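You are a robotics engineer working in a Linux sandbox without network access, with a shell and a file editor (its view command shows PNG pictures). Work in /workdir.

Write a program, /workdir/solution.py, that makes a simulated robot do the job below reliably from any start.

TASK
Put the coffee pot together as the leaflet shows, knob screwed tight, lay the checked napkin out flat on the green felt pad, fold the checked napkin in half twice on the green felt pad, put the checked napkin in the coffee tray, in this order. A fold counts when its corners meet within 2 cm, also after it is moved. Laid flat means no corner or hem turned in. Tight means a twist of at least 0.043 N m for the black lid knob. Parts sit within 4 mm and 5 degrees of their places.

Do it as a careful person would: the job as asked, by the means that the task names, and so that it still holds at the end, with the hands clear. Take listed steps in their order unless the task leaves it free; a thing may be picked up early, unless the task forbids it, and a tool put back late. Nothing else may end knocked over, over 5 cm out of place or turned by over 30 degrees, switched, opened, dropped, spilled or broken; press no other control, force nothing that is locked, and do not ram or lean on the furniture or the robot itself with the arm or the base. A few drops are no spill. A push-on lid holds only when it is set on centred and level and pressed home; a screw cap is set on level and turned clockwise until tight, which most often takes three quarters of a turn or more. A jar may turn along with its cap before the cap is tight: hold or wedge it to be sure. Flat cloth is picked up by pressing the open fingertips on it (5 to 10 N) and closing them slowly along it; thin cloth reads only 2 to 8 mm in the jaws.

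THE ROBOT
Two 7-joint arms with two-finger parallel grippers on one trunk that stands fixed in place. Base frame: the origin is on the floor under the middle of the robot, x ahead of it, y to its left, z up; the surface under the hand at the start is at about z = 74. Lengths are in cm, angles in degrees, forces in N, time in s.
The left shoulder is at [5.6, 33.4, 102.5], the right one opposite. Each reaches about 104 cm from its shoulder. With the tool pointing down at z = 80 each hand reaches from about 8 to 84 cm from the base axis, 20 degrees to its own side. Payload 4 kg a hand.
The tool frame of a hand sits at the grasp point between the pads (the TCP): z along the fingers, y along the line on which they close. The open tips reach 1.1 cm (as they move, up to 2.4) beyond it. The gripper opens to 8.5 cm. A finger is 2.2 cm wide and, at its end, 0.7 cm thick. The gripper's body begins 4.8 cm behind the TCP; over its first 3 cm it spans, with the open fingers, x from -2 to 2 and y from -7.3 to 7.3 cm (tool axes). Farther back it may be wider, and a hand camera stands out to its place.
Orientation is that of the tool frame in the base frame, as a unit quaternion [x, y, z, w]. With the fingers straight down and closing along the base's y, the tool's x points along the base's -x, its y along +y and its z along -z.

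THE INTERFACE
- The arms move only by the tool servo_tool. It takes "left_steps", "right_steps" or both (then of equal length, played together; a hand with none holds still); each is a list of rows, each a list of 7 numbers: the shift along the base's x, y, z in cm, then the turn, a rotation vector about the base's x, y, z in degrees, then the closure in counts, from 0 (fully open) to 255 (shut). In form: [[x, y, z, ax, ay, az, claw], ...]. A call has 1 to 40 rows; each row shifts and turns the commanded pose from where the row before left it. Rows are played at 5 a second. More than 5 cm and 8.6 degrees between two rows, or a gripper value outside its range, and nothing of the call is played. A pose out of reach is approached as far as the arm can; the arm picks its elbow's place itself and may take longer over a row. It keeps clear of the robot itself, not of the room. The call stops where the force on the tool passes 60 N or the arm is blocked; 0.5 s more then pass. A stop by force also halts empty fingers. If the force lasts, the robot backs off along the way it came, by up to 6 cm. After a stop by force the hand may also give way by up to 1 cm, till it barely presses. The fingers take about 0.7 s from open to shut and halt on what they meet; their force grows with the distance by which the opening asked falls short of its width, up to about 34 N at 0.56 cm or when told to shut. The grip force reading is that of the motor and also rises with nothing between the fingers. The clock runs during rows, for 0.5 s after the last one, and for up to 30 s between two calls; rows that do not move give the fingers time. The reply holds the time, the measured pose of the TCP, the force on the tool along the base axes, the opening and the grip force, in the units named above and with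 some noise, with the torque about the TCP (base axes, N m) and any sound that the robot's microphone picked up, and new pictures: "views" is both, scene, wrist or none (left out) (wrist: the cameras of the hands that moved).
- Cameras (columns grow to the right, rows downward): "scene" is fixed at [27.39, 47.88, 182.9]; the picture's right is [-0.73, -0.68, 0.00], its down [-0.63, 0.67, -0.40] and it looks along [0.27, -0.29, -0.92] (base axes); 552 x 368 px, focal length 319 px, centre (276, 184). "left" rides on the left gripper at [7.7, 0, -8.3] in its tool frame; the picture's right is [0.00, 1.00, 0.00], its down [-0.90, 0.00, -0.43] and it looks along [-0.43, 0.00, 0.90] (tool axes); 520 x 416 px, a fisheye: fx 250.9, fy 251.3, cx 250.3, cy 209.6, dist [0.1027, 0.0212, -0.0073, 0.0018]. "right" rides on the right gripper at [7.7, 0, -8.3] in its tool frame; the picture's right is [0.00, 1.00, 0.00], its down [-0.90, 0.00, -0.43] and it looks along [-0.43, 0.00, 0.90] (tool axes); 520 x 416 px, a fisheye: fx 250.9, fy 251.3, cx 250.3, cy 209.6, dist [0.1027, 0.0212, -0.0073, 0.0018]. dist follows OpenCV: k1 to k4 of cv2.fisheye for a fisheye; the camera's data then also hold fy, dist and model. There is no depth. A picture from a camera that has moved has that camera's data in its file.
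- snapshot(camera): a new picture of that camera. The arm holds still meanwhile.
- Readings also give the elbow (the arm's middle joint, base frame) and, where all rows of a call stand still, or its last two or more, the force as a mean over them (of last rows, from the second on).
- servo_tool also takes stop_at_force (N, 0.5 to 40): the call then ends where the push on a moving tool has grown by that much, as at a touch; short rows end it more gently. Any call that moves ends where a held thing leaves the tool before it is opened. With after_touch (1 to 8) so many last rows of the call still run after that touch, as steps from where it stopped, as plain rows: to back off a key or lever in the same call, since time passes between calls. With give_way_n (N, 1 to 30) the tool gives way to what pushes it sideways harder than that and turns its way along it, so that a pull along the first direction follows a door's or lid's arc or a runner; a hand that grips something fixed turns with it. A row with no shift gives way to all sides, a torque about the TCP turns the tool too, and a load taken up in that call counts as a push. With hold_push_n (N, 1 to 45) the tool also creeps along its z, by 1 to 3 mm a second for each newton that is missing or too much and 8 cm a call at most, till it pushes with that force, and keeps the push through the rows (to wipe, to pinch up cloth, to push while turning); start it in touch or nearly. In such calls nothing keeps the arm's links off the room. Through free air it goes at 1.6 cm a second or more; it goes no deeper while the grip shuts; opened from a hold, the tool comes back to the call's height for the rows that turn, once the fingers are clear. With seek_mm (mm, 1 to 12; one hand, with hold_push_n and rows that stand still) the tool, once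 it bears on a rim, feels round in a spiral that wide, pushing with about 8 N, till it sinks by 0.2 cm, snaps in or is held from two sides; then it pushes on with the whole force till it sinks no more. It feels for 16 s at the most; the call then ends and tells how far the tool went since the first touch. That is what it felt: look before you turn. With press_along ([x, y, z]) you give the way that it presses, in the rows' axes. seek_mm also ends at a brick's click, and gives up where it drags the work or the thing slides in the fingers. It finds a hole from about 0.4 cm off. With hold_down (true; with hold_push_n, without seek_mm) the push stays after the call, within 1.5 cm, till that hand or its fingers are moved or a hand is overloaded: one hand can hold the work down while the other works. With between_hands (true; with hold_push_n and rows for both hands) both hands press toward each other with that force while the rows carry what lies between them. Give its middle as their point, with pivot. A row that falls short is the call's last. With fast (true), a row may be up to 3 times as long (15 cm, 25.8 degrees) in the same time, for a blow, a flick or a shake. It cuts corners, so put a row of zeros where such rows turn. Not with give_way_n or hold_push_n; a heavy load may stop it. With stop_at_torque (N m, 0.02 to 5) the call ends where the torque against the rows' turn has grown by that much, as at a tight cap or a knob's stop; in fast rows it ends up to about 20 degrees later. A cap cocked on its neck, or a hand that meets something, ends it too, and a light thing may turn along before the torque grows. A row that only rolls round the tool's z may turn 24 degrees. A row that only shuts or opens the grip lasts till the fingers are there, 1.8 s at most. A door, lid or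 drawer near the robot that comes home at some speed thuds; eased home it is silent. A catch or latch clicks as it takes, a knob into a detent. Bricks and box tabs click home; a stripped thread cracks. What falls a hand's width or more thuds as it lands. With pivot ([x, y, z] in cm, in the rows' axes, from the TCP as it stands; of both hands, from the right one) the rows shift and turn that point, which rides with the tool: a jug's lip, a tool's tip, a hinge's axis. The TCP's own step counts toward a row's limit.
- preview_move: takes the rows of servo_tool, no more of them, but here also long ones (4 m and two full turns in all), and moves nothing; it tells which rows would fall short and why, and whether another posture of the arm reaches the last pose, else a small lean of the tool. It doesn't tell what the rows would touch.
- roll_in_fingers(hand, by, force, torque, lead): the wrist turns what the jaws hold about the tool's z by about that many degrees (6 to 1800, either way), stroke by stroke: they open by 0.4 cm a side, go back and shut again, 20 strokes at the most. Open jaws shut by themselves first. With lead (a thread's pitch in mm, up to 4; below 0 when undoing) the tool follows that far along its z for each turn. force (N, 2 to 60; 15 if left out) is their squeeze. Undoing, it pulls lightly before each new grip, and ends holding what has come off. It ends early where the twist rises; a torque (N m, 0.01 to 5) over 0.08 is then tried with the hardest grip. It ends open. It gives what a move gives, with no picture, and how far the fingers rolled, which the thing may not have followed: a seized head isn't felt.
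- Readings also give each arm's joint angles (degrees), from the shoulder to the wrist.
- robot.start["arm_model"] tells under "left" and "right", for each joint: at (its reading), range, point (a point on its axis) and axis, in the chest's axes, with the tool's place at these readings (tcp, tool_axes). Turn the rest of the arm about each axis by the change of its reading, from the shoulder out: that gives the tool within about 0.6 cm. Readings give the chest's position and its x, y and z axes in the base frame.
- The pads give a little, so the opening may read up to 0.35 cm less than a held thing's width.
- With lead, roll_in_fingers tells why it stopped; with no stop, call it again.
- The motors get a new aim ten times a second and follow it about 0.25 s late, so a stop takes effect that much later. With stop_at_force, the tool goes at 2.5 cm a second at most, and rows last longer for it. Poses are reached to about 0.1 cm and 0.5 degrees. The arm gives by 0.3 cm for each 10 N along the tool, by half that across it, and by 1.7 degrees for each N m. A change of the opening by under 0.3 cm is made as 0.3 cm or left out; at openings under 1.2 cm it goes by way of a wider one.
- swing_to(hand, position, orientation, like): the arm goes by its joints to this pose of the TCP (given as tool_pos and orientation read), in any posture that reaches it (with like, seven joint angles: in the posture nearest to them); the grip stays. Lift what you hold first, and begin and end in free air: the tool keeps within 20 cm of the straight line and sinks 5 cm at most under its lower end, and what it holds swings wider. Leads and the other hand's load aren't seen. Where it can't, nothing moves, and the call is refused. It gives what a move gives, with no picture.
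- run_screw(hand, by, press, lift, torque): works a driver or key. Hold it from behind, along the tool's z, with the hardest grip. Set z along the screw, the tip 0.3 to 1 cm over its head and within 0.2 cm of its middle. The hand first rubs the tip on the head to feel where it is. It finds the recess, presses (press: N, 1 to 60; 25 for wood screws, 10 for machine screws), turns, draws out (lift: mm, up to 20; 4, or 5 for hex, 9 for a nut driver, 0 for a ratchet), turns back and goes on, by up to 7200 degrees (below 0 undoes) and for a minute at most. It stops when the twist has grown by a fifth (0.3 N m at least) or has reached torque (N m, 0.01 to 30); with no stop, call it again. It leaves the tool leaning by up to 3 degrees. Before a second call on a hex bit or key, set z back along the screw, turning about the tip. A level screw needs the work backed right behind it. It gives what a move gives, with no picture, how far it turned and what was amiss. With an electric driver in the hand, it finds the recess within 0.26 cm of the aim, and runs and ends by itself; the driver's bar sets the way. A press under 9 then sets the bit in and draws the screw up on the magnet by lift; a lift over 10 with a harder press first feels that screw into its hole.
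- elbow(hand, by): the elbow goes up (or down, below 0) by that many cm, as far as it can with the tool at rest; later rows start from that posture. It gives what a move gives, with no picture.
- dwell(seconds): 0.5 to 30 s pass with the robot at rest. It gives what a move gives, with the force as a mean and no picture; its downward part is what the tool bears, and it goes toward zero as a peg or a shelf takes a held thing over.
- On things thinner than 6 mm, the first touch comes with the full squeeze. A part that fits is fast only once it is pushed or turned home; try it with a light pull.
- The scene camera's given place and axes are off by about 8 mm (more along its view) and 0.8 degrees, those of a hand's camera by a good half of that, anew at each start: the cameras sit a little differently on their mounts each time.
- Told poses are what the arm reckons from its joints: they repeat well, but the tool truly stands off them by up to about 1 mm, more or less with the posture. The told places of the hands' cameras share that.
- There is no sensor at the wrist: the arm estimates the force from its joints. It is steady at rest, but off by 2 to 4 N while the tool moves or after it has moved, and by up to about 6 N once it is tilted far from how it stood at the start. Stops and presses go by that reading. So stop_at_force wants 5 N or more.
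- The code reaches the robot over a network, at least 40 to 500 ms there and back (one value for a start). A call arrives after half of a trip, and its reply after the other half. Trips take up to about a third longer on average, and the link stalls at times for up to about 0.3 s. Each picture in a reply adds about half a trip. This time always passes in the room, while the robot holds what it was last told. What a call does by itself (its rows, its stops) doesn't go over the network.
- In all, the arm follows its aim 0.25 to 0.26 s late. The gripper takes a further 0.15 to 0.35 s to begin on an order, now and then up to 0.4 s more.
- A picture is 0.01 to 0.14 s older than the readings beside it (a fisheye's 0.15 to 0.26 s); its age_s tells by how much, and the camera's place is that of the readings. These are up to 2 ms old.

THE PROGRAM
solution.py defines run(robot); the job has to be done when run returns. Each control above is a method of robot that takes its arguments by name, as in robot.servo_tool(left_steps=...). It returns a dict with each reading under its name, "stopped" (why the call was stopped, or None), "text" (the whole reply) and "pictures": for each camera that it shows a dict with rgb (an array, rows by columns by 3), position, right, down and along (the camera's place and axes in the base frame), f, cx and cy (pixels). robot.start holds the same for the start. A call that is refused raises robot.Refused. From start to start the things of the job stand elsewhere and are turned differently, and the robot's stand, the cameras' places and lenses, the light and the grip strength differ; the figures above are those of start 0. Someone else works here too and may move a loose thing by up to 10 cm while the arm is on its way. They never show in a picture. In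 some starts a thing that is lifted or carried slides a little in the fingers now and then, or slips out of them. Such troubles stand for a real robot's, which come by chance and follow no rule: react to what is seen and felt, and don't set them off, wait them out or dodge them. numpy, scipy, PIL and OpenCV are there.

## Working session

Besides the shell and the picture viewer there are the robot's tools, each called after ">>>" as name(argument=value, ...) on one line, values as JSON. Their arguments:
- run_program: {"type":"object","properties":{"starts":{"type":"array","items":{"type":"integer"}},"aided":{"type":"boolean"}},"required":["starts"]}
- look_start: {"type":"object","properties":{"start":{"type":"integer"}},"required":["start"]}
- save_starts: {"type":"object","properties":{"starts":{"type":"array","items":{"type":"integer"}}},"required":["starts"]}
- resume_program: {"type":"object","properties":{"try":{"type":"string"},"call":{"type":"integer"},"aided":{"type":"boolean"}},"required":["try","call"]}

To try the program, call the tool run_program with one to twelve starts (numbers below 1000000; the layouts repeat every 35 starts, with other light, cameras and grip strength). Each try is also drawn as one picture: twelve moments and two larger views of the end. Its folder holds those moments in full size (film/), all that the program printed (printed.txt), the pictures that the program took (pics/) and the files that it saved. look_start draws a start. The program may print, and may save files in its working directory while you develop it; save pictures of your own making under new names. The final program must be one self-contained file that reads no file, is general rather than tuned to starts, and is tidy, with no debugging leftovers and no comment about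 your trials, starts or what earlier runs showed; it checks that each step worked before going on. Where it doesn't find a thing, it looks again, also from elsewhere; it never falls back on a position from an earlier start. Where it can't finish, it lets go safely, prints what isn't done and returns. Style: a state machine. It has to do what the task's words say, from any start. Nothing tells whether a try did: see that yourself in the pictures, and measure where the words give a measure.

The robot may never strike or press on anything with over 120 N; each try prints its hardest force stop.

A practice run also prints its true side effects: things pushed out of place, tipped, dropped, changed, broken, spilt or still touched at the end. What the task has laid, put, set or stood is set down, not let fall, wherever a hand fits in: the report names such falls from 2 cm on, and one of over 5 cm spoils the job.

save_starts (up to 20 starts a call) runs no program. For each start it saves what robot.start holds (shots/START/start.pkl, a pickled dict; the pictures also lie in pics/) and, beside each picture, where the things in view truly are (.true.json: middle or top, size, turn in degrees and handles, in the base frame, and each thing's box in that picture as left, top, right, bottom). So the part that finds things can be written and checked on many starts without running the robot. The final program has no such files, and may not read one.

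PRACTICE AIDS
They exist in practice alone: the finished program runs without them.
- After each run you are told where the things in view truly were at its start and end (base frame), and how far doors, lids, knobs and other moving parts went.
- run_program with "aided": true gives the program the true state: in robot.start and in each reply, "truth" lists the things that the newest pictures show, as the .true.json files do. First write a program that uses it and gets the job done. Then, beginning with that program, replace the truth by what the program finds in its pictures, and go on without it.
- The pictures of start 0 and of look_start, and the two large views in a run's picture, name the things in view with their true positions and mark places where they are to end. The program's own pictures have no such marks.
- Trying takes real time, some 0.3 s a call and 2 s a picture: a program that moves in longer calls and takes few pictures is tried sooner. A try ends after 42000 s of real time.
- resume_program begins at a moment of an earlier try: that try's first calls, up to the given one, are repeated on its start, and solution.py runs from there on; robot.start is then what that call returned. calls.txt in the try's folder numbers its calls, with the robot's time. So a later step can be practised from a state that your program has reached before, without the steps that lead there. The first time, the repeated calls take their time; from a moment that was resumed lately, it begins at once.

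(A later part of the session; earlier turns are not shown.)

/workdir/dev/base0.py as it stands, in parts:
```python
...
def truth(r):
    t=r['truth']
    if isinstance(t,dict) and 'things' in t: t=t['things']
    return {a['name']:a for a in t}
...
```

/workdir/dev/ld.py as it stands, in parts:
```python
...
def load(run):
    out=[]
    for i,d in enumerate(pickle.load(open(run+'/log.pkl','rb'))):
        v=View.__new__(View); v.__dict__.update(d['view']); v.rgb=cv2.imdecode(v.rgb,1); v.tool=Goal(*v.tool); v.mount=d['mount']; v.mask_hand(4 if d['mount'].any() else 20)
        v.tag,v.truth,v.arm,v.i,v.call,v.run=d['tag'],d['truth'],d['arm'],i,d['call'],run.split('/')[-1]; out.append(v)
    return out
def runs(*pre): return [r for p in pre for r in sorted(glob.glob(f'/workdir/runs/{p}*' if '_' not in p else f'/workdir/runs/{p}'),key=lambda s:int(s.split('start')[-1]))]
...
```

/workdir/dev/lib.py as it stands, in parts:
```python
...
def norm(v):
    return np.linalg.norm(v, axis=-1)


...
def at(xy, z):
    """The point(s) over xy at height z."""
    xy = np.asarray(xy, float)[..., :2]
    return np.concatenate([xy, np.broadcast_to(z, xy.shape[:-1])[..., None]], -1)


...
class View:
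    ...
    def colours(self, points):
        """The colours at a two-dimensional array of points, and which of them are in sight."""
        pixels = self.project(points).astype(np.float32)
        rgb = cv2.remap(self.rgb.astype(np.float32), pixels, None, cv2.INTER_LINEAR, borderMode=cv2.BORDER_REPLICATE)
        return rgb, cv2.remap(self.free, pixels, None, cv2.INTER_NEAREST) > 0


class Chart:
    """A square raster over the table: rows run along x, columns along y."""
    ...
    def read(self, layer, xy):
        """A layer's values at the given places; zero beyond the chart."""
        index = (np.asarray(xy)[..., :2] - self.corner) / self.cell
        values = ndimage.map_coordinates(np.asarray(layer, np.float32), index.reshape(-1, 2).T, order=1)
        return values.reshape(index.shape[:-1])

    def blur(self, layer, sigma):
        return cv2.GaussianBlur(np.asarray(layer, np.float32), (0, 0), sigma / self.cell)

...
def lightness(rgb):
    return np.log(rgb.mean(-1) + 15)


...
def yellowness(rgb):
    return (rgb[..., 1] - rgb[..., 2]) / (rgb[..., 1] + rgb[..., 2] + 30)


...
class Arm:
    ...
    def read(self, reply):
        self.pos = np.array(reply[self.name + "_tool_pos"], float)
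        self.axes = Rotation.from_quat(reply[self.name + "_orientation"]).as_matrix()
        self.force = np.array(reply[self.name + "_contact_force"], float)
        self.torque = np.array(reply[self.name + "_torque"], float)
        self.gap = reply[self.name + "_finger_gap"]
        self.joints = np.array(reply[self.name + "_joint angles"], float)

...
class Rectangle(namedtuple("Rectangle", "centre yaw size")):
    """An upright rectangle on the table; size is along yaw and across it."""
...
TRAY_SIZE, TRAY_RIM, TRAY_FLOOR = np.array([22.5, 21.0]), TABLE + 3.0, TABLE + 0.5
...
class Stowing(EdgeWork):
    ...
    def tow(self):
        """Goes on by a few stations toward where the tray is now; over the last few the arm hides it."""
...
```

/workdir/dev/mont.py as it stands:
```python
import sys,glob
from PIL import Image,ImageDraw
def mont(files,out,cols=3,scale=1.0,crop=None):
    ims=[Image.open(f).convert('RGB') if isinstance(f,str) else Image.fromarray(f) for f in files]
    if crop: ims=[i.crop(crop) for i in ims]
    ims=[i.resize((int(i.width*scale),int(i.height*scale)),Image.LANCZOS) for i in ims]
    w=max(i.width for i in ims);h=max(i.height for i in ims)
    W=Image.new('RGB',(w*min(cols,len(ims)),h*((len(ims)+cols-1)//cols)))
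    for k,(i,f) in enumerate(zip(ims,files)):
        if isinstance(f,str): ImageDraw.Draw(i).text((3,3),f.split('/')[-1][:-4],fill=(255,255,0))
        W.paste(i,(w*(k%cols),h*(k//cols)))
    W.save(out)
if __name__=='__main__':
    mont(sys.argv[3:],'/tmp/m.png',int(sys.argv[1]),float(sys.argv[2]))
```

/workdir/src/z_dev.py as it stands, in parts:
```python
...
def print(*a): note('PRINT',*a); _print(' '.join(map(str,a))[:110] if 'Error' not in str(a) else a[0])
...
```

>>> run_program(starts=[142,147,148,149,150,151,152,153,154,155,156,157], aided=true)

```text
start 142: the program ran to its end; ended at 1056 s after 412 calls; force stops 0; side effects: none; picture: runs/102_start142/film.png
truly, at the start (base frame, cm): blue enamel pot middle [73.8, 36.0, 80.0], turned 4.0 degrees; filter chamber middle [73.4, 59.9, 78.0], turned 114.0 degrees; coffee tamper middle [58.1, 40.0, 76.7], turned -81.0 degrees; water sieve middle [55.2, 61.4, 74.9], turned -57.0 degrees; enamel lid middle [46.5, 34.7, 75.5], turned 156.0 degrees; black lid knob middle [70.5, 48.4, 75.1], turned -158.0 degrees; checked napkin middle [56.4, -25.2, 75.9], its own corners [[50.4, -14.8, 74.1], [46.7, -23.6, 74.9], [62.7, -26.1, 75.9], [57.3, -21.1, 74.4]], 20% lying open; green felt pad top [63.0, 10.3, 74.4], turned -90.0 degrees; coffee tray top [82.4, -24.2, 74.5], turned -65.0 degrees
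truly, at the end (base frame, cm): blue enamel pot middle [71.8, 35.3, 80.0], turned 4.0 degrees; filter chamber middle [72.1, 35.2, 88.6], turned 116.0 degrees; water sieve middle [72.2, 35.3, 91.9], turned -91.0 degrees; enamel lid middle [72.3, 35.3, 93.5], turned -48.0 degrees; black lid knob middle [72.3, 35.3, 95.7], turned 57.0 degrees; checked napkin middle [81.8, -23.6, 74.8], its own corners [[87.0, -14.8, 74.8], [86.9, -15.8, 75.6], [87.1, -15.1, 74.7], [87.4, -15.1, 74.8]], 26% lying open; green felt pad top [63.0, 10.3, 74.4], turned -90.0 degrees; coffee tray top [82.4, -24.2, 74.5], turned -65.0 degrees

start 147: the program ran to its end; ended at 1309 s after 476 calls; force stops 0; side effects: none; picture: runs/102_start147/film.png
truly, at the start (base frame, cm): blue enamel pot middle [68.4, 40.0, 80.0], turned -3.0 degrees; filter chamber middle [67.9, 52.7, 78.0], turned -81.0 degrees; coffee tamper middle [50.1, 54.6, 76.7], turned 36.0 degrees; water sieve middle [50.0, 67.5, 74.9], turned 104.0 degrees; enamel lid middle [46.3, 39.4, 75.5], turned -94.0 degrees; black lid knob middle [62.7, 63.2, 75.1], turned 28.0 degrees; checked napkin middle [48.9, -18.4, 76.1], its own corners [[41.9, -8.6, 74.1], [40.3, -19.7, 74.1], [50.7, -18.5, 80.0], [50.6, -11.0, 74.1]], 20% lying open; green felt pad top [58.0, 15.3, 74.4], turned -90.0 degrees; coffee tray top [75.4, -18.1, 74.5], turned -87.0 degrees
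truly, at the end (base frame, cm): blue enamel pot middle [68.4, 40.0, 80.0], turned -3.0 degrees; filter chamber middle [68.7, 39.8, 88.6], turned -117.0 degrees; water sieve middle [68.9, 39.8, 91.9], turned -60.0 degrees; enamel lid middle [68.9, 39.8, 93.5], turned 118.0 degrees; black lid knob middle [68.9, 39.8, 95.7], turned -66.0 degrees; checked napkin middle [74.9, -18.2, 74.8], its own corners [[82.3, -11.3, 75.3], [82.1, -10.7, 75.1], [82.4, -11.1, 75.0], [82.5, -11.6, 74.8]], 26% lying open; green felt pad top [58.0, 15.3, 74.4], turned -90.0 degrees; coffee tray top [75.5, -18.3, 74.5], turned -87.0 degrees; coffee tray middle [75.5, -18.3, 75.5], turned -87.0 degrees
lay_by_two: the fingers do not hold the cloth
lay_by_two: the move fell short

start 148: the program ran to its end; ended at 2171 s after 982 calls; force stops 0; side effects: none; picture: runs/102_start148/film.png
truly, at the start (base frame, cm): blue enamel pot middle [70.8, 23.2, 80.0], turned 0.0 degrees; filter chamber middle [67.5, 35.0, 78.0], turned -90.0 degrees; coffee tamper middle [74.7, 47.2, 76.7], turned 142.0 degrees; water sieve middle [50.7, 42.6, 74.9], turned 95.0 degrees; enamel lid middle [52.0, 21.6, 75.5], turned -84.0 degrees; black lid knob middle [51.5, 30.7, 75.1], turned 150.0 degrees; checked napkin middle [51.8, -40.8, 75.6], its own corners [[45.0, -32.5, 74.1], [41.5, -40.5, 75.0], [62.3, -44.3, 74.2], [52.2, -35.5, 74.8]], 23% lying open; green felt pad top [58.0, -4.7, 74.4], turned -90.0 degrees; coffee tray top [87.5, -28.6, 74.5], turned -118.0 degrees
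truly, at the end (base frame, cm): blue enamel pot middle [70.8, 23.2, 80.0], turned 0.0 degrees; filter chamber middle [71.0, 23.3, 88.6], turned -150.0 degrees; water sieve middle [71.0, 23.2, 91.9], turned -17.0 degrees; enamel lid middle [71.1, 23.3, 93.5], turned 114.0 degrees; black lid knob middle [71.1, 23.3, 95.7], turned 68.0 degrees; checked napkin middle [91.6, -18.5, 75.5], its own corners [[100.6, -15.3, 74.5], [100.6, -15.5, 74.1], [100.3, -15.5, 74.1], [100.3, -16.2, 74.7]], 23% lying open; green felt pad top [58.0, -4.7, 74.4], turned -90.0 degrees; coffee tray top [87.5, -28.6, 74.5], turned -118.0 degrees
_one: no part of the napkin is within reach
lay_by_one: no part of the napkin is within reach
lay_by_one: no part of the napkin is within reach
lay_by_one: no part of the napkin is within reach
lay_by_one: no part of the napkin is within reach
lay_by_one: no part of the napkin is within reach
lay_by_one: no part of the napkin is within reach
lay_by_one: no part of the napkin is within reach
lay_by_one: no part of the napkin is within reach
lay_by_one: no part of the napkin is within reach
lay_by_one: no part of the napkin is within reach
lay_by_one: no part of the napkin is within reach
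lay_by_one: no part of the napkin is within reach
solution.py:900: RankWarning: Polyfit may be poorly conditioned
  slope, offset = np.polyfit(along[near], aside[near], 1)
lay_by_one: no part of the napkin is within reach
lay_by_one: no part of the napkin is within reach
lay_by_one: no part of the napkin is within reach
lay_by_one: no part of the napkin is within reach
lay_by_one: no part of the napkin is within reach
lay_by_one: no part of the napkin is within reach
solution.py:900: RankWarning: Polyfit may be poorly conditioned
  slope, offset = np.polyfit(along[near], aside[near], 1)
solution.py:900: RankWarning: Polyfit may be poorly conditioned
  slope, offset = np.polyfit(along[near], aside[near], 1)
lay_by_one: no part of the napkin is within reach
solution.py:900: RankWarning: Polyfit may be poorly conditioned
  slope, offset = np.polyfit(along[near], aside[near], 1)
lay_by_one: no part of the napkin is within reach
lay_by_one: no part of the napkin is within reach
lay_by_one: no part of the napkin is within reach
lay_by_one: no part of the napkin is within reach
lay_by_one: no part of the napkin is within reach
lay_by_one: no part of the napkin is within reach
lay_by_one: no part of the napkin is within reach
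lay_by_one: no part of the napkin is within reach
lay_by_one: no part of the napkin is within reach
lay_by_one: no part of the napkin is within reach
solution.py:900: RankWarning: Polyfit may be poorly conditioned
  slope, offset = np.polyfit(along[near], aside[near], 1)
lay_by_one: no part of the napkin is within reach
lay_by_one: no part of the napkin is within reach
lay_by_one: no part of the napkin is within reach
lay_by_one: no part of the napkin is within reach
lay_by_one: no part of the napkin is within reach
lay_by_one: no part of the napkin is within reach
Not done: laying the napkin out flat; folding the napkin twice; putting the napkin in the tray.

start 149: the program ran to its end; ended at 1177 s after 489 calls; force stops 0; side effects: none; picture: runs/102_start149/film.png
truly, at the start (base frame, cm): blue enamel pot middle [65.2, 29.8, 80.0], turned 15.0 degrees; filter chamber middle [67.0, 51.6, 78.0], turned 1.0 degrees; coffee tamper middle [55.9, 44.4, 76.7], turned -82.0 degrees; water sieve middle [53.6, 57.3, 74.9], turned 31.0 degrees; enamel lid middle [43.4, 31.3, 75.5], turned -128.0 degrees; black lid knob middle [47.9, 42.5, 75.1], turned -133.0 degrees; checked napkin middle [49.0, -24.4, 76.2], its own corners [[44.4, -15.5, 74.1], [39.8, -23.6, 75.0], [56.9, -28.3, 74.5], [50.9, -19.0, 74.2]], 18% lying open; green felt pad top [58.0, 5.3, 74.4], turned -90.0 degrees; coffee tray top [76.8, -27.1, 74.5], turned -92.0 degrees
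truly, at the end (base frame, cm): blue enamel pot middle [65.2, 29.9, 80.0], turned 15.0 degrees; filter chamber middle [65.4, 30.0, 88.6], turned -23.0 degrees; enamel lid middle [65.5, 29.9, 93.5], turned 22.0 degrees; black lid knob middle [65.5, 29.9, 95.7], turned 133.0 degrees; checked napkin middle [76.4, -26.5, 74.7], its own corners [[84.4, -20.5, 74.6], [83.8, -20.1, 75.0], [84.2, -19.7, 75.0], [84.7, -20.6, 74.6]], 26% lying open; green felt pad top [58.0, 5.3, 74.4], turned -90.0 degrees; coffee tray top [76.8, -27.1, 74.5], turned -92.0 degrees; coffee tray middle [76.8, -27.1, 75.5], turned -92.0 degrees
lay_by_two: the fingers do not hold the cloth
the corners of the fold do not meet

start 150: the program ran to its end; ended at 1141 s after 456 calls; force stops 0; side effects: none; picture: runs/102_start150/film.png
truly, at the start (base frame, cm): blue enamel pot middle [69.4, 38.9, 80.0], turned -15.0 degrees; filter chamber middle [72.1, 59.3, 78.0], turned -70.0 degrees; coffee tamper middle [57.6, 63.0, 76.7], turned -3.0 degrees; water sieve middle [50.7, 48.4, 74.9], turned -80.0 degrees; enamel lid middle [48.2, 33.3, 75.5], turned -44.0 degrees; black lid knob middle [46.2, 62.5, 75.1], turned -40.0 degrees; checked napkin middle [56.6, -26.0, 75.5], its own corners [[48.7, -13.9, 74.1], [46.5, -22.2, 74.7], [63.4, -32.3, 74.1], [62.2, -20.2, 74.4]], 31% lying open; green felt pad top [63.0, 10.3, 74.4], turned -90.0 degrees; coffee tray top [82.4, -24.0, 74.5], turned -72.0 degrees
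truly, at the end (base frame, cm): blue enamel pot middle [69.4, 38.9, 80.0], turned -15.0 degrees; filter chamber middle [69.8, 38.8, 88.6], turned -77.0 degrees; water sieve middle [69.9, 38.7, 91.9], turned 7.0 degrees; enamel lid middle [69.9, 38.6, 93.5], turned 173.0 degrees; black lid knob middle [69.9, 38.6, 95.7], turned -108.0 degrees; checked napkin middle [82.4, -24.1, 74.7], its own corners [[88.2, -15.4, 75.0], [88.3, -15.7, 74.6], [87.7, -15.8, 75.1], [87.5, -15.2, 75.0]], 26% lying open; green felt pad top [63.0, 10.3, 74.4], turned -90.0 degrees; coffee tray top [82.4, -24.0, 74.5], turned -72.0 degrees
pick: the filter chamber is not where it was

start 151: the program ran to its end; ended at 1007 s after 410 calls; force stops 0; side effects: none; picture: runs/102_start151/film.png
truly, at the start (base frame, cm): blue enamel pot middle [71.1, 21.6, 80.0], turned 2.0 degrees; filter chamber middle [74.5, 39.7, 78.0], turned -148.0 degrees; coffee tamper middle [48.2, 49.2, 76.7], turned -108.0 degrees; water sieve middle [48.1, 35.1, 74.9], turned -69.0 degrees; enamel lid middle [42.0, 20.2, 75.5], turned -169.0 degrees; black lid knob middle [58.9, 41.3, 75.1], turned 66.0 degrees; checked napkin middle [49.3, -39.8, 75.9], its own corners [[46.1, -30.7, 74.1], [40.6, -36.5, 74.1], [53.1, -41.2, 78.1], [56.5, -35.7, 74.7]], 20% lying open; green felt pad top [58.0, -4.7, 74.4], turned -90.0 degrees; coffee tray top [88.7, -34.3, 74.5], turned -57.0 degrees
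truly, at the end (base frame, cm): blue enamel pot middle [71.1, 21.6, 80.0], turned 2.0 degrees; filter chamber middle [71.4, 21.5, 88.6], turned -171.0 degrees; water sieve middle [71.5, 21.4, 91.9], turned -163.0 degrees; enamel lid middle [71.4, 21.5, 93.5], turned 12.0 degrees; black lid knob middle [71.4, 21.5, 95.7], turned -33.0 degrees; checked napkin middle [88.0, -33.4, 74.8], its own corners [[91.0, -23.7, 74.7], [91.8, -24.7, 74.8], [90.6, -23.7, 74.6], [91.1, -23.5, 74.6]], 26% lying open; green felt pad top [58.0, -4.7, 74.4], turned -90.0 degrees; coffee tray top [88.7, -34.3, 74.5], turned -57.0 degrees
lay_by_two: the fingers do not hold the cloth

start 152: the program ran to its end; ended at 1041 s after 392 calls; force stops 0; side effects: none; picture: runs/102_start152/film.png
truly, at the start (base frame, cm): blue enamel pot middle [67.4, 30.2, 80.0], turned 17.0 degrees; filter chamber middle [75.6, 51.2, 78.0], turned -141.0 degrees; coffee tamper middle [59.3, 46.1, 76.7], turned -99.0 degrees; water sieve middle [44.9, 54.4, 74.9], turned 83.0 degrees; enamel lid middle [42.7, 31.5, 75.5], turned -109.0 degrees; black lid knob middle [63.1, 57.4, 75.1], turned 155.0 degrees; checked napkin middle [49.5, -29.6, 75.7], its own corners [[39.5, -21.4, 74.1], [39.2, -28.6, 74.8], [57.7, -30.1, 74.1], [49.8, -23.4, 74.6]], 23% lying open; green felt pad top [58.0, 5.3, 74.4], turned -90.0 degrees; coffee tray top [85.5, -26.0, 74.5], turned -93.0 degrees
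truly, at the end (base frame, cm): blue enamel pot middle [67.4, 30.2, 80.0], turned 17.0 degrees; filter chamber middle [67.7, 30.2, 88.6], turned 174.0 degrees; water sieve middle [67.8, 30.2, 91.9], turned 126.0 degrees; enamel lid middle [67.7, 30.2, 93.5], turned 77.0 degrees; black lid knob middle [67.7, 30.2, 95.7], turned 66.0 degrees; checked napkin middle [86.6, -26.4, 74.8], its own corners [[92.6, -19.2, 76.2], [92.7, -18.2, 74.6], [93.5, -18.9, 75.5], [91.4, -20.1, 74.8]], 27% lying open; green felt pad top [58.0, 5.3, 74.4], turned -90.0 degrees; coffee tray top [85.5, -26.0, 74.5], turned -93.0 degrees
lay_by_two: the fingers do not hold the cloth
lay_by_two: the fingers do not hold the cloth

start 153: the program ran to its end; ended at 875 s after 375 calls; force stops 0; side effects: none; picture: runs/102_start153/film.png
truly, at the start (base frame, cm): blue enamel pot middle [63.7, 44.4, 80.0], turned -17.0 degrees; filter chamber middle [73.7, 63.9, 78.0], turned 22.0 degrees; coffee tamper middle [54.6, 68.2, 76.7], turned -154.0 degrees; water sieve middle [44.7, 54.9, 74.9], turned -95.0 degrees; enamel lid middle [43.6, 42.0, 75.5], turned 95.0 degrees; black lid knob middle [55.3, 58.0, 75.1], turned 154.0 degrees; checked napkin middle [51.6, -18.9, 75.7], its own corners [[46.5, -10.7, 74.1], [41.6, -17.0, 75.5], [56.3, -21.3, 74.1], [54.8, -14.6, 74.1]], 24% lying open; green felt pad top [58.0, 15.3, 74.4], turned -90.0 degrees; coffee tray top [74.3, -21.2, 74.5], turned -93.0 degrees
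truly, at the end (base frame, cm): blue enamel pot middle [63.7, 44.4, 80.0], turned -17.0 degrees; filter chamber middle [64.0, 44.2, 88.6], turned 65.0 degrees; water sieve middle [64.0, 44.3, 91.9], turned 20.0 degrees; enamel lid middle [64.0, 44.2, 93.5], turned -55.0 degrees; black lid knob middle [64.0, 44.2, 95.7], turned 73.0 degrees; checked napkin middle [73.9, -20.0, 74.7], its own corners [[82.1, -13.9, 74.7], [82.6, -14.0, 74.6], [82.5, -14.7, 75.0], [82.6, -14.1, 75.0]], 27% lying open; green felt pad top [58.0, 15.3, 74.4], turned -90.0 degrees; coffee tray top [74.3, -21.2, 74.5], turned -93.0 degrees; coffee tray middle [74.3, -21.2, 75.5], turned -93.0 degrees

start 154: the program ran to its end; ended at 824 s after 361 calls; force stops 0; side effects: none; picture: runs/102_start154/film.png
truly, at the start (base frame, cm): blue enamel pot middle [65.1, 20.4, 80.0], turned 8.0 degrees; filter chamber middle [66.8, 35.6, 78.0], turned -86.0 degrees; coffee tamper middle [63.9, 48.9, 76.7], turned -88.0 degrees; water sieve middle [51.6, 49.4, 74.9], turned 11.0 degrees; enamel lid middle [44.1, 27.0, 75.5], turned 164.0 degrees; black lid knob middle [53.7, 31.8, 75.1], turned -87.0 degrees; checked napkin middle [47.7, -38.5, 76.0], its own corners [[40.4, -29.7, 74.1], [37.3, -39.1, 74.7], [58.4, -42.7, 74.1], [52.2, -31.3, 75.6]], 28% lying open; green felt pad top [58.0, -4.7, 74.4], turned -90.0 degrees; coffee tray top [78.9, -39.7, 74.5], turned -99.0 degrees
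truly, at the end (base frame, cm): blue enamel pot middle [65.1, 20.4, 80.0], turned 8.0 degrees; filter chamber middle [65.3, 20.3, 88.6], turned -110.0 degrees; enamel lid middle [65.4, 20.3, 93.5], turned -47.0 degrees; black lid knob middle [65.4, 20.3, 95.7], turned -175.0 degrees; checked napkin middle [79.1, -38.9, 74.8], its own corners [[86.8, -33.1, 74.6], [88.1, -33.7, 74.8], [88.1, -33.1, 74.8], [87.4, -33.1, 74.7]], 27% lying open; green felt pad top [58.0, -4.7, 74.4], turned -90.0 degrees; coffee tray top [78.9, -39.7, 74.5], turned -99.0 degrees
lay_by_two: the fingers do not hold the cloth

start 155: the program ran to its end; ended at 1071 s after 458 calls; force stops 0; side effects: none; picture: runs/102_start155/film.png
truly, at the start (base frame, cm): blue enamel pot middle [66.5, 32.0, 80.0], turned 174.0 degrees; filter chamber middle [69.5, 45.6, 78.0], turned -89.0 degrees; coffee tamper middle [42.1, 45.3, 76.7], turned -6.0 degrees; water sieve middle [56.1, 52.1, 74.9], turned 142.0 degrees; enamel lid middle [44.5, 28.3, 75.5], turned -124.0 degrees; black lid knob middle [74.5, 57.0, 75.1], turned -22.0 degrees; checked napkin middle [48.4, -28.6, 75.8], its own corners [[40.6, -19.2, 74.1], [37.6, -28.3, 74.1], [56.3, -29.8, 74.1], [48.0, -24.2, 75.7]], 26% lying open; green felt pad top [58.0, 5.3, 74.4], turned -90.0 degrees; coffee tray top [89.0, -19.6, 74.5], turned -99.0 degrees
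truly, at the end (base frame, cm): blue enamel pot middle [66.5, 32.0, 80.0], turned 174.0 degrees; filter chamber middle [66.2, 32.0, 88.6], turned -106.0 degrees; water sieve middle [66.3, 31.9, 91.9], turned -132.0 degrees; enamel lid middle [66.2, 32.0, 93.5], turned 85.0 degrees; black lid knob middle [66.2, 32.0, 95.7], turned -114.0 degrees; checked napkin middle [90.3, -19.5, 74.8], its own corners [[97.7, -12.2, 74.8], [97.2, -11.9, 74.6], [97.3, -13.1, 75.1], [97.3, -12.2, 75.4]], 25% lying open; green felt pad top [58.0, 5.3, 74.4], turned -90.0 degrees; coffee tray top [89.0, -19.6, 74.5], turned -99.0 degrees
lay_by_two: the fingers do not hold the cloth

start 156: the program ran to its end; ended at 1028 s after 413 calls; force stops 0; side effects: none; picture: runs/102_start156/film.png
truly, at the start (base frame, cm): blue enamel pot middle [60.8, 32.5, 80.0], turned 100.0 degrees; filter chamber middle [67.7, 55.5, 78.0], turned -172.0 degrees; coffee tamper middle [54.2, 58.2, 76.7], turned 33.0 degrees; water sieve middle [46.1, 42.8, 74.9], turned -103.0 degrees; enamel lid middle [42.9, 29.1, 75.5], turned 75.0 degrees; black lid knob middle [40.4, 58.2, 75.1], turned 112.0 degrees; checked napkin middle [51.0, -24.2, 75.6], its own corners [[43.1, -16.3, 74.1], [40.8, -23.6, 75.4], [60.7, -28.3, 74.1], [53.3, -19.2, 75.9]], 26% lying open; green felt pad top [58.0, 5.3, 74.4], turned -90.0 degrees; coffee tray top [84.9, -28.4, 74.5], turned -95.0 degrees
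truly, at the end (base frame, cm): blue enamel pot middle [60.9, 32.5, 80.0], turned 100.0 degrees; filter chamber middle [60.8, 32.7, 88.6], turned 167.0 degrees; enamel lid middle [60.9, 32.6, 93.5], turned -88.0 degrees; black lid knob middle [60.9, 32.6, 95.7], turned -5.0 degrees; checked napkin middle [86.0, -28.7, 74.8], its own corners [[92.2, -21.7, 75.0], [93.2, -21.4, 74.7], [93.1, -21.0, 74.6], [92.9, -21.3, 74.6]], 27% lying open; green felt pad top [58.0, 5.3, 74.4], turned -90.0 degrees; coffee tray top [84.9, -28.4, 74.5], turned -95.0 degrees
pick: the water sieve is not where it was

start 157: the program ran to its end; ended at 882 s after 369 calls; force stops 0; side effects: none; picture: runs/102_start157/film.png
truly, at the start (base frame, cm): blue enamel pot middle [65.5, 29.9, 80.1], turned -178.0 degrees; filter chamber middle [50.5, 47.7, 78.0], turned 176.0 degrees; coffee tamper middle [72.4, 46.0, 76.7], turned -47.0 degrees; water sieve middle [70.3, 60.0, 74.9], turned 90.0 degrees; enamel lid middle [44.5, 30.9, 75.5], turned 14.0 degrees; black lid knob middle [61.5, 39.9, 75.1], turned -170.0 degrees; checked napkin middle [50.1, -22.1, 75.9], its own corners [[45.6, -11.6, 74.5], [42.9, -19.5, 75.1], [47.4, -23.9, 78.1], [55.0, -15.7, 74.1]], 21% lying open; green felt pad top [58.0, 5.3, 74.4], turned -90.0 degrees; coffee tray top [74.8, -31.8, 74.5], turned -84.0 degrees
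truly, at the end (base frame, cm): blue enamel pot middle [65.5, 30.0, 80.0], turned -178.0 degrees; filter chamber middle [65.2, 30.0, 88.6], turned 153.0 degrees; water sieve middle [65.3, 29.9, 91.9], turned 20.0 degrees; enamel lid middle [65.2, 30.0, 93.5], turned -127.0 degrees; black lid knob middle [65.2, 30.0, 95.7], turned -12.0 degrees; checked napkin middle [74.4, -30.9, 74.8], its own corners [[82.1, -23.9, 75.3], [82.0, -23.9, 75.2], [81.9, -23.7, 74.9], [82.0, -24.7, 75.3]], 25% lying open; green felt pad top [58.0, 5.3, 74.4], turned -90.0 degrees; coffee tray top [74.8, -31.8, 74.5], turned -84.0 degrees; coffee tray middle [74.8, -31.8, 75.5], turned -84.0 degrees
lay_by_two: the fingers do not hold the cloth
```

```bash
cd /workdir; python3 dev/t_as.py 102; awk '/STATE stow 1/{p=1} p{print; if(++n>75) exit}' runs/102_start148/log.txt | grep -A60 "STATE carry" | cut -c1-260 | head -40; awk '/STATE stow 1/{p=1} p{print}' runs/102_start152/log.txt | grep -E "TRIAL|TRAY|FOLD|pic" | cut -c1-260
```

```text
102/142  SURV DRAW pot cham tamp siev lid NOTIN lid SET_ SURV lid NOTIN lid SET_ SURV lid knob r.12/.61 SCRE DONE
102/147  SURV cham tamp siev lid knob r.13/.51 SCRE DONE
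102/148  SURV <moved> SURV cham tamp siev lid knob r.15/.71 SCRE DONE
102/149  SURV cham tamp siev lid knob r.11/.63 SCRE DONE
102/150  SURV <moved> SURV cham tamp siev lid knob sh0.2 r.10/.49 SCRE SCRE DONE
102/151  SURV cham tamp siev lid knob r.09/.51 SCRE DONE
102/152  SURV cham tamp siev lid knob r.12/.54 SCRE DONE
102/153  SURV cham tamp siev lid NOTIN lid SET_ SURV lid knob sh0.3 r.08/.56 SCRE DONE
102/154  SURV cham tamp siev lid knob r.12/.69 SCRE DONE
102/155  SURV cham tamp siev lid knob SET_ SURV knob r.11/.56 SCRE DONE
102/156  SURV cham tamp <moved> SURV siev lid knob r.09/.64 SCRE DONE
102/157  SURV cham tamp siev lid knob sh0.2 r.08/.52 SCRE DONE
[1437|2330] STATE carry 1
[1440|2341]    #581 servo_tool  |l [53.96, 7.31, 121.01] F[2.5, 0.6, -0.4] T-0.27 g8.49 q[14, 9, -8, 77, -14, 62, -63] E32  
[1449|2377]    #582 servo_tool  |r [64.21, -26.05, 80.33] F[-0.3, 1.2, 1.5] T0.07 g0.27 q[18, 66, 5, 46, 16, 87, 88] E-21  
[1450|2383]    #583 servo_tool  |r [65.98, -26.85, 81.53] F[-0.8, 0.8, 1.0] T0.05 g0.27 q[18, 67, 5, 41, 17, 90, 91] E-22  
[1450|2383] STATE tow 1
[1450|2385]    #584 pic 137 left tow<run<run<step
[1450|2387] tray Rectangle(centre=array([ 87.25625294, -28.33993191]), yaw=62, size=array([22.5, 21. ])) 1.50
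[1456|2409]    #585 servo_tool  |r [77.25, -28.97, 85.16] F[-0.8, -0.3, 1.1] T0.08 g0.27 q[18, 75, 9, 19, 25, 91, 108] E-21  
[1456|2409] STATE tow 2
[1456|2410]    #586 pic 138 left tow<run<run<step
[1456|2412] tray Rectangle(centre=array([ 91.25625294, -19.93993191]), yaw=66, size=array([22.5, 21. ])) 1.32
[1464|2453]    #587 servo_tool  |r [95.32, -19.07, 82.02] F[-0.4, -0.4, -0.5] T-0.25 g0.27 q[3, 76, -21, 28, 18, 39, 144] E-32  
[1464|2453] STATE lay_down 1
[1464|2454]    #588 pic 139 right trial
[1464|2454] TRIAL towed [8.49, 0.27] [[ 95.2 -19.4  83. ] [ 95.3 -19.3  82.7] [ 94.9 -18.9  82.2] [ 95.9 -19.4  82.3]]
[1466|2463]    #589 servo_tool  |r [95.98, -18.94, 80.08] F[-0.6, 0.4, 0.4] T-0.31 g0.27 q[6, 87, -24, 2, 14, 56, 152] E-30  
[1467|2467]    #590 servo_tool  |r [95.96, -18.99, 79.87] F[0.7, -0.8, 1.1] T-0.09 g0.27 q[5, 86, -24, 5, 14, 54, 152] E-30  
[1468|2471]    #591 servo_tool  |r [95.92, -18.97, 79.85] F[0.2, -1.0, 0.7] T0.06 g0.27 q[6, 88, -24, 2, 14, 56, 153] E-29  
[1469|2474]    #592 servo_tool  |r [95.88, -18.97, 79.81] F[-0.1, -0.1, 0.7] T-0.12 g0.27 q[6, 88, -24, 1, 14, 57, 153] E-29  
[1469|2474] PRINT lay_down: the move fell short
[1469|2474] STATE recover 1
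[1470|2477]    #593 servo_tool  |l [53.96, 7.32, 121.0] F[2.8, 0.3, 0.4] T-0.26 g8.49 q[14, 9, -8, 77, -14, 62, -63] E32  
[1471|2482]    #594 servo_tool  |l [52.26, 8.99, 124.33] F[3.5, 0.5, 1.9] T-0.36 g8.49 q[12, 6, -8, 74, -15, 67, -63] E33  
[1472|2488]    #595 servo_tool  |l [52.3, 8.98, 129.26] F[1.2, -0.2, 0.3] T-0.15 g8.49 q[13, 8, -7, 63, -14, 77, -66] E32  
[1474|2493]    #596 servo_tool  |r [95.87, -18.96, 79.83] F[0.2, 0.0, 0.8] T-0.09 g1.8 q[6, 88, -24, 1, 14, 57, 153] E-29  
[1475|2497]    #597 servo_tool  |r [93.73, -19.87, 83.07] F[-0.3, -1.2, 0.2] T-0.18 g1.8 q[1, 75, -20, 27, 11, 45, 150] E-33  
[1477|2498]    #598 servo_tool  |r [93.69, -19.78, 88.0] F[-0.8, 0.9, -0.9] T-0.25 g1.8 q[2, 73, -20, 23, 11, 51, 149] E-32  
[1480|2499]    #599 servo_tool  |l [47.97, 31.26, 107.96] F[2.1, -1.0, -0.2] T-0.16 g8.49 q[0, 5, -2, 97, 1, 64, -3] E34  
[1486|2502]    #600 servo_tool  |r [47.95, -40.83, 108.06] F[1.1, 1.5, -0.1] T-0.08 g8.52 q[-5, 6, 9, 96, -5, 65, 15] E-34  
[1486|2502] STATE begin 2
[1489|2504]    #601 servo_tool  |r [77.01, -23.86, 101.33] F[0.6, -0.7, -0.6] T-0.09 g8.52 q[14, 38, 9, 66, -2, 47, -8] E-27  
[1489|2505]    #602 pic 140 right look<view_tray<sight_tray<begin
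[1489|2506] tray Rectangle(centre=array([ 87.36166023, -28.47916292]), yaw=62, size=array([22.5, 21. ])) 1.42
[926|1417]    #353 pic 80 right look<view_tray<sight_tray<begin
[932|1421]    #355 pic 81 right look<view_napkin<look_at_cloth<measure
[932|1422] FOLD2 gaps 2.11 hems [15.44 15.67 15.52 15.47] miss [0.03 0.61 0.31 0.4 ] 0.26 [[ 55.9  -9.7  75.7] [ 55.9 -10.   74.5] [ 55.6 -10.7  75.2] [ 55.   -8.7  74.9]]
[954|1475]    #362 pic 82 right look<view_napkin<look_at_cloth<measure
[954|1475] FOLD2 gaps 2.14 hems [15.67 15.41 15.56 15.56] miss [0.66 0.31 0.36 0.15] 0.23 [[50.2 -2.7 75.7] [50.  -2.8 74.5] [49.2 -2.5 75.2] [51.2 -1.8 74.9]]
[968|1500]    #368 pic 83 right look<view_napkin<slide_to_edge<run
[982|1508]    #372 pic 84 right trial
[982|1508] TRIAL in [2.81, 7.45] [[34.6 -7.  74.3] [35.3 -6.6 72.7] [33.9 -6.6 73.1] [35.8 -5.9 74.2]]
[987|1520]    #374 pic 85 right trial
[987|1520] TRIAL up [2.81, 2.2] [[34.8 -6.6 76.4] [34.6 -6.6 75.6] [33.8 -6.3 75.9] [35.8 -5.8 75.3]]
[990|1529]    #376 pic 86 right trial
[990|1529] TRIAL shut [2.81, 0.32] [[34.6 -6.8 76.1] [34.5 -6.4 75.6] [33.7 -6.3 75.6] [35.8 -5.8 75.2]]
[1004|1590]    #380 pic 87 left tow<run<run<step
[1010|1613]    #382 pic 88 left tow<run<run<step
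[1016|1640]    #384 pic 89 right trial
[1016|1640] TRIAL towed [8.53, 0.29] [[ 89.1 -22.2  82.6] [ 89.2 -22.2  82.2] [ 90.1 -22.5  82.7] [ 89.  -22.7  80.9]]
[1019|1656]    #386 pic 90 right trial
[1019|1656] TRIAL low [8.53, 0.29] [[ 90.6 -22.1  78.7] [ 90.6 -21.9  78.3] [ 91.6 -22.2  78.6] [ 90.2 -22.   77. ]]
[1030|1671]    #389 pic 91 right look<view_tray<check<run
[1030|1673] TRAY 0.97 2.52 [[ 92.6 -19.2  76.2] [ 92.7 -18.2  74.6] [ 93.5 -18.9  75.5] [ 91.4 -20.1  74.8]] 252.02 0.75 [-0.59 -0.95] Rectangle(centre=array([ 86.36064148, -26.49584198]), yaw=6.225840091705322, size=array([16.2752552 , 16.05565643]))
```

```bash
cd /workdir/dev; grep -hE "inspect lid|atop|inspect water" ../runs/102_start1{42,53,47,50}/log.txt | cut -c1-150; grep -B12 "STATE screw 2" ../runs/102_start150/log.txt | cut -c1-200; python3 t_sm.py 102 2>&1 | cut -c1-330; python3 t_fo.py 102 | cut -c1-250; cat > t_tmp.py <<'E'
from ld import *
V=load('/workdir/runs/102_start148')
for i in(137,138,140): print(V[i].truth['coffee tray'])
mont([V[i].rgb for i in(137,138,140)],'o.png',3,1)
E
python3 t_tmp.py
```

```text
[209|217] inspect water sieve [-0.24 -0.1  17.  ] 0.85 ERR [-0.05 -0.13  0.05  0.  ]
[238|249] inspect lid [-0.03 -0.49 18.  ] 0.55 ERR [-0.04 -0.12  0.05  0.  ]
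[238|249] atop [-0.07 -0.49 18.9 ] 0.43
[304|324] inspect lid [ 0.04 -0.56 18.  ] 0.54 ERR [ 0.03 -0.19  0.05  0.  ]
[304|324] atop [-0.02 -0.56 18.9 ] 0.45
[375|401] inspect lid [ 0.01 -0.01 18.  ] 0.59 ERR [-0.   -0.04  0.05  0.  ]
[157|175] inspect water sieve [-0.07 -0.08 17.  ] 0.83 ERR [-0.11 -0.13  0.05  0.  ]
[179|202] inspect lid [-0.03 -0.49 18.  ] 0.74 ERR [-0.07 -0.14  0.05  0.  ]
[179|202] atop [ 0.04 -0.42 18.9 ] 0.32
[233|264] inspect lid [-0.05 -0.12 18.  ] 0.75 ERR [-0.09 -0.07  0.05  0.  ]
[176|189] inspect water sieve [ 0.04 -0.11 17.  ] 0.85 ERR [-0.05 -0.03  0.05  0.  ]
[202|216] inspect lid [-0.06 -0.05 18.  ] 0.50 ERR [-0.05 -0.07  0.05  0.  ]
[196|214] inspect water sieve [-0.05 -0.16 17.  ] 0.79 ERR [ 0.07 -0.17  0.05  0.  ]
[220|240] inspect lid [-0.02 -0.22 18.  ] 0.66 ERR [-0.   -0.23  0.05  0.  ]
[399|526]    #176 servo_tool  |l [69.83, 38.63, 97.95] F[0.5, 0.5, -1.1] T0.11 g4.28 q[-4, 51, 5, 38, -5, 91, -20] E36  
[400|528]    #177 servo_tool  |l [69.82, 38.64, 97.95] F[0.3, 0.6, -0.8] T0.11 g2.56 q[-4, 51, 5, 38, -5, 91, -20] E36  
[403|535]    #178 servo_tool {'hold_push_n': 12} |l [69.91, 38.73, 97.94] F[-0.7, 1.2, 10.4] T0.38 g2.56 q[-6, 51, -3, 39, 2, 90, 22] E37  
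[404|537]    #179 servo_tool  |l [69.87, 38.68, 97.94] F[1.4, 0.3, 7.7] T0.32 g2.56 q[-6, 51, -3, 40, 2, 89, 22] E37  
[405|539]    #180 servo_tool  |l [69.86, 38.68, 97.93] F[1.3, 0.4, 7.8] T0.32 g2.56 q[-6, 51, -3, 40, 2, 89, 22] E37  
[406|541]    #181 servo_tool  |l [69.81, 38.66, 97.92] F[1.1, 0.6, 6.0] T0.27 g2.56 q[-6, 51, -3, 40, 2, 89, 22] E37  
[408|544]    #182 servo_tool  |l [69.81, 38.65, 97.91] F[-0.5, -0.7, -1.4] T0.28 g3.95 q[-6, 51, -3, 40, 2, 89, 22] E37  
[409|545]    #183 servo_tool  |l [69.62, 38.64, 100.62] F[0.1, -0.7, -0.3] T0.08 g3.95 q[-6, 51, -3, 34, 2, 96, 23] E37  
[409|545] STATE inspect 1
[412|546]    #184 servo_tool  |l [64.39, 38.18, 109.93] F[-1.0, 0.6, -0.6] T-0.1 g8.47 q[-5, 28, 1, 62, 0, 77, 0] E35  
[412|547]    #185 pic 46 left look<look_down_on<inspect<run
[412|547] inspect knob [ 0.29 -0.32 20.5 ] 0.26 ERR [ 0.11 -0.23 -0.05  0.  ]
[412|547] STATE screw 2
102/142  1 2 2 (6,15^,3^,4)S0 (5,7,3^,4)OK
102/147  1 2 (3,3,3,6)2x 1 2 2 2x 2 1 2 2 (11,3^,15^,2^)S0 (9,3^,10,2^)S0 (8,3^,10,3^)OK
102/148  1 2 2 (5,12^,6^,7)2 (7,9,18^,9)S1 (6,7,4,6)OK 1 2x 2 2 (7^,11,1,7^)2 (12^,10,15^,3)S4 (10,8,5,6)Q (11,9,4,2)S6 (9,10,4,5)Q (10,9,4,4)2 (7,12^,8,6)S0 (7,5^,8,6)OKx 1x 1x 1x 1x 1x 1x 1x 1x 1x 1x 1x 1x 1x 1x 1x 1x 1x 1x 1x 1x 1x 1x 1x 1x 1x 1x 1x 1x 1x 1x 1x 1x 1x 1x 1x 1x
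102/149  1 2x 2 (6,8,1^,7)2 (7,7^,9^,3^)S0 (7,2^,7^,3^)OK 1 1 2 (6,13^,1,10^)Q (5,13^,2,9^)S0 (5,4^,3,3^)OK
102/150  2 2 (6,22^,2,8)Q (6,22^,3,9)S6 (7,22^,3,10)Q (6,21^,4,8)S4 (5,22^,4,6)Q (5,23^,4,6)2 (8,6,21^,4)S0 (6,6,10,4)OK
102/151  1 2x 2 2 (6,4^,12,4)S5 (9,5^,13,6)Q (6,4^,14,2)S0 (7,4^,15,4)2 (5,15^,3,10^)Q (7,17^,5,8^)S1 (6,4^,5,5^)OK
102/152  1 2 2x 2x 2 2 (3,9,19^,10)S0 (3,8,8,8)OK
102/153  1 2 2 (11^,8^,19^,1)S0 (5,8,1^,0)OK
102/154  1 2 2x 2 (3,2,8^,7)S0 (2,2,7^,7)OK
102/155  1 2 (6,13^,4^,4)Q (2,12^,3^,4)2x 1 2 2 2 (7,14^,10,2^)Q (7,15^,9,2^)2 (14^,10,10,5)S0 (7,9,6,5)S0 (6,7,6,5)OK
102/156  1 2 2 (9,12^,7,16)Q (8,12^,6,16)S6 (8,11^,6,15)Q (8,10^,7,14)S6 (10,11^,5,15)Q (9,11^,6,14)2 (8,6^,13^,7)S1 (6,6,6^,7)OK
102/157  1 2 2x 2 2 (0^,9^,4^,7)S0 (1^,3^,3^,6)OK
102/142 L[ 0.2  0.2  0.9] R[-0.2 -0.6  1.7] | g0.2,0.2 n[ 0.8 -0.5 -0.9] f[-0.1  0.4 -0.4] d[ 0.1  0.4  0.5] =1.3 | g0.4 1.0 0.8 0.8 1.3
102/147 L[ 0.0  1.1  0.5] R[ 0.1 -0.2  0.5] | g0.2,0.24 n[ 0.0  0.0 -0.2] f[-0.8  0.0  0.0] d[ 0.9  0.3  0.1] =1.3 | g0.33 1.7 1.3 1.3 1.0
102/148 L[ 0.3 -0.6  2.0] R[-0.3 -0.1  0.7] | g0.21,0.21 n[ 0.1  0.1  0.6] f[ 0.2 -0.4  0.5] d[ 0.9  0.4  0.5] =1.5 L[ 0.1  0.4  1.1] R[ 0.3 -0.6  0.4] | g0.21,0.15 n[ 0.8 -0.3 -0.2] f[-0.1 -0.6  0.0] d[ 0.1 -0.2  0.7] =1.0 | g0.39 0.9 1.1 1.0
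102/149 L[ 0.0  1.3 -0.1] R[ 0.1  0.3 -0.1] | g0.25,0.22 n[ 0.3  0.1  0.0] f[-1.1  0.1  0.2] d[ 1.2  0.8 -0.2] =2.1 L[ 0.2  0.8  0.0] R[ 1.1 -0.1 -0.1] | g0.22,0.29 n[-0.1  0.7  0.0] f[-0.5  0.3  0.0] d[ 1.3  1.0  0.3] =1.9 | g0.4 2.0 1.6 1.6 1.1
102/150 L[ 0.3  0.7  0.8] R[ 0.2 -0.3  0.6] | g0.21,0.29 n[ 0.4 -0.1 -0.1] f[-0.7  0.0 -0.5] d[ 0.8  0.5  0.2] =1.5 | g0.36 1.5 1.1 1.0 1.0
102/151 L[ 0.9 -0.2  0.0] R[-0.1 -0.7  0.2] | g0.16,0.2 n[ 0.6  0.2 -0.1] f[-0.2 -0.9  0.0] d[-0.3 -0.5  0.0] =1.3 | g0.36 1.4 1.8 1.8 1.6
102/152 L[ 0.9 -0.6  1.6] R[-1.1  0.4  1.0] | g0.22,0.22 n[ 0.9 -1.0  0.8] f[-0.3 -0.7  0.7] d[-0.3  1.2  0.5] =2.1 | g0.32 2.2 2.1 2.1 2.5
102/153 L[-0.3  0.5  0.1] R[-0.2 -1.1  0.0] | g0.27,0.2 n[ 0.3 -0.1 -0.1] f[-0.2 -0.2  0.0] d[ 0.0 -0.1  0.3] =0.5 | g0.37 0.6 0.5 0.6 0.9
102/154 L[ 0.8  0.7  0.3] R[-0.1 -0.7  0.0] | g0.2,0.2 n[ 0.4 -0.3 -0.1] f[-0.4  0.8  0.0] d[ 0.4 -1.2  0.2] =1.9 | g0.32 2.0 2.1 2.1 1.4
102/155 L[ 0.4 -0.4  1.2] R[-0.2 -0.9 -0.1] | g0.2,0.2 n[ 0.7  0.0  0.1] f[-0.6 -0.6  0.3] d[ 0.2 -0.1  0.5] =1.0 | g0.41 1.1 1.1 1.2 1.3
102/156 L[ 0.5  0.9  0.4] R[ 1.8  1.4  1.1] | g0.2,0.2 n[ 0.7  1.7  0.1] f[-0.5  0.5  0.0] d[ 0.3  0.2  0.2] =1.8 | g0.36 1.3 0.9 0.9 1.2
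102/157 L[-0.4 -0.1  0.7] R[ 0.4 -0.9  0.2] | g0.2,0.23 n[ 0.5 -0.2  0.0] f[ 0.1 -0.2  0.3] d[-0.0  0.0  0.2] =0.5 | g0.41 0.5 0.8 0.7 1.1
L [ 0.2  0.5  0.6] [ 0.4  0.6  0.6]
R [ 0.0 -0.4  0.3] [ 0.7  0.6  0.5]
2 [ 0.3  0.2  0.3] [ 0.5  0.6  0.2]
{'name': 'coffee tray', 'centre': [87.5, -28.6, 75.5], 'size': [22.5, 21.0, 3.0], 'yaw': -118.0, 'tilt': 0, 'foot_top_z': [74.0, 77.0]}
{'name': 'coffee tray', 'centre': [87.5, -28.6, 75.5], 'size': [22.5, 21.0, 3.0], 'yaw': -118.0, 'tilt': 0, 'foot_top_z': [74.0, 77.0]}
{'name': 'coffee tray', 'centre': [87.5, -28.6, 75.5], 'size': [22.5, 21.0, 3.0], 'yaw': -118.0, 'tilt': 0, 'foot_top_z': [74.0, 77.0]}
```

View /workdir/dev/o.png

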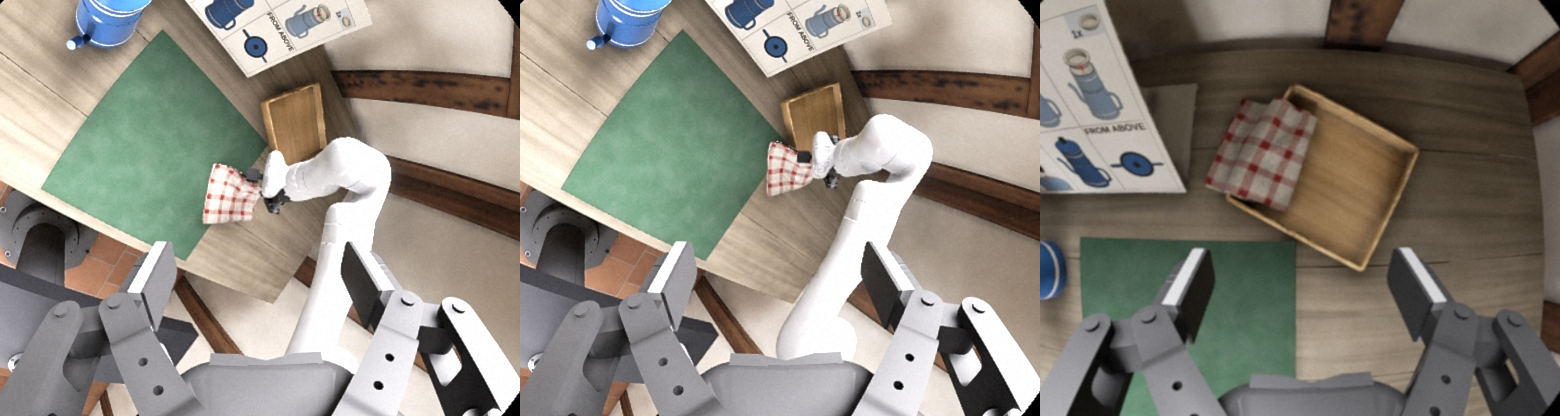

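```bash
cd /workdir/dev; cat > t_tw3.py <<'E'
from ld import *
import os
if not os.path.exists('/tmp/tow.pkl'):
    D=[]
    for r in runs('08','09','10'):
        if not os.path.exists(r+'/log.pkl') or 'STATE tow' not in open(r+'/log.txt').read(): continue
        for v in load(r):
            if (v.tag.startswith('tow<') or 'view_tray' in v.tag) and 'green felt pad' in v.truth: D.append(v)
    pickle.dump(D,open('/tmp/tow.pkl','wb'))
D=pickle.load(open('/tmp/tow.pkl','rb'))
def scores(view,centre,pad,mode):
    chart = Chart(centre, 36, 0.2)
    rgb, seen = view.colours(at(chart.xy, TRAY_RIM))
    seen &= pad.beyond(chart.xy) > 0
    y=yellowness(rgb)
    if mode>0: seen &= chart.blur(y,.3) > 0.5*np.percentile(y[seen],75)
    light = lightness(rgb)
    ridge = seen * np.tanh((chart.blur(light, 0.15) - chart.blur(light, 0.7)) / 0.06)
    yellow = seen * np.tanh((y - np.median(y[seen])) / 0.05)
    out=[]; s=slice(40,-40); ridge,yellow,xy=np.float32(ridge[s,s]),np.float32(yellow[s,s]),chart.xy[s,s]; d=norm(xy-centre)
    for yaw in range(-90, 90, 2):
        beyond = Rectangle(np.zeros(2), yaw, TRAY_SIZE).beyond(Chart((0, 0), 16, chart.cell).xy)
        rim, floor = np.abs(beyond + 0.3) < 0.25, beyond < 0
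        m = cv2.filter2D(ridge, -1, rim / rim.sum()) + (.5 if mode==2 else 1)*cv2.filter2D(yellow, -1, floor / floor.sum())
        out.append([m[d<1.5].max(),m[(d>2.5)&(d<14)].max()])
    return np.max(out,0)
if __name__=='__main__':
  for kind in('tow<','sight_tray','check'):
    V=[v for v in D if kind in v.tag][::1 if kind=='tow<' else 4]
    for mode in(0,1,2):
        R=np.array([scores(v,np.array((t:=v.truth['coffee tray']).get('centre',t.get('top'))[:2]),Rectangle(np.array(v.truth['green felt pad']['top'][:2]),0,np.array([39,38.5])),mode) for v in V])
        m=R[:,0]-R[:,1]; print(kind,len(V),mode,'true',np.percentile(R[:,0],[0,5,50]),'false',np.percentile(R[:,1],[50,95,100]),'margin',np.sort(m)[:6],[(V[i].run,V[i].i) for i in np.argsort(m)[:2]])
E
python3 t_tw3.py
```

```text
tow< 46 0 true [0.45 0.85 1.28] false [1.14 1.36 1.38] margin [-0.42 -0.19 -0.14 -0.12 -0.11 -0.01] [('102_start148', 138), ('084_start46', 2)]
tow< 46 1 true [0.76 0.94 1.31] false [1.07 1.24 1.29] margin [0.04 0.05 0.09 0.11 0.13 0.13] [('102_start148', 138), ('102_start156', 94)]
tow< 46 2 true [0.59 0.73 0.94] false [0.69 0.83 0.88] margin [0.09 0.11 0.12 0.12 0.13 0.16] [('102_start156', 94), ('102_start148', 138)]
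sight_tray 10 0 true [1.73 1.74 1.82] false [1.37 1.47 1.5 ] margin [0.39 0.39 0.41 0.41 0.42 0.44] [('096_start76', 4), ('102_start151', 84)]
sight_tray 10 1 true [1.72 1.72 1.81] false [1.34 1.46 1.48] margin [0.39 0.4  0.41 0.41 0.42 0.45] [('096_start76', 4), ('102_start151', 84)]
sight_tray 10 2 true [1.31 1.32 1.38] false [0.96 1.03 1.05] margin [0.36 0.37 0.37 0.38 0.4  0.41] [('102_start149', 114), ('102_start151', 84)]
check 5 0 true [1.04 1.04 1.08] false [0.71 0.73 0.73] margin [0.32 0.33 0.37 0.44 0.49] [('096_start3', 92), ('102_start149', 125)]
check 5 1 true [1.22 1.24 1.3 ] false [0.85 0.87 0.87] margin [0.43 0.44 0.45 0.5  0.51] [('096_start76', 98), ('102_start149', 125)]
check 5 2 true [1.07 1.07 1.12] false [0.71 0.72 0.73] margin [0.39 0.4  0.41 0.43 0.47] [('096_start76', 98), ('096_start3', 92)]
```

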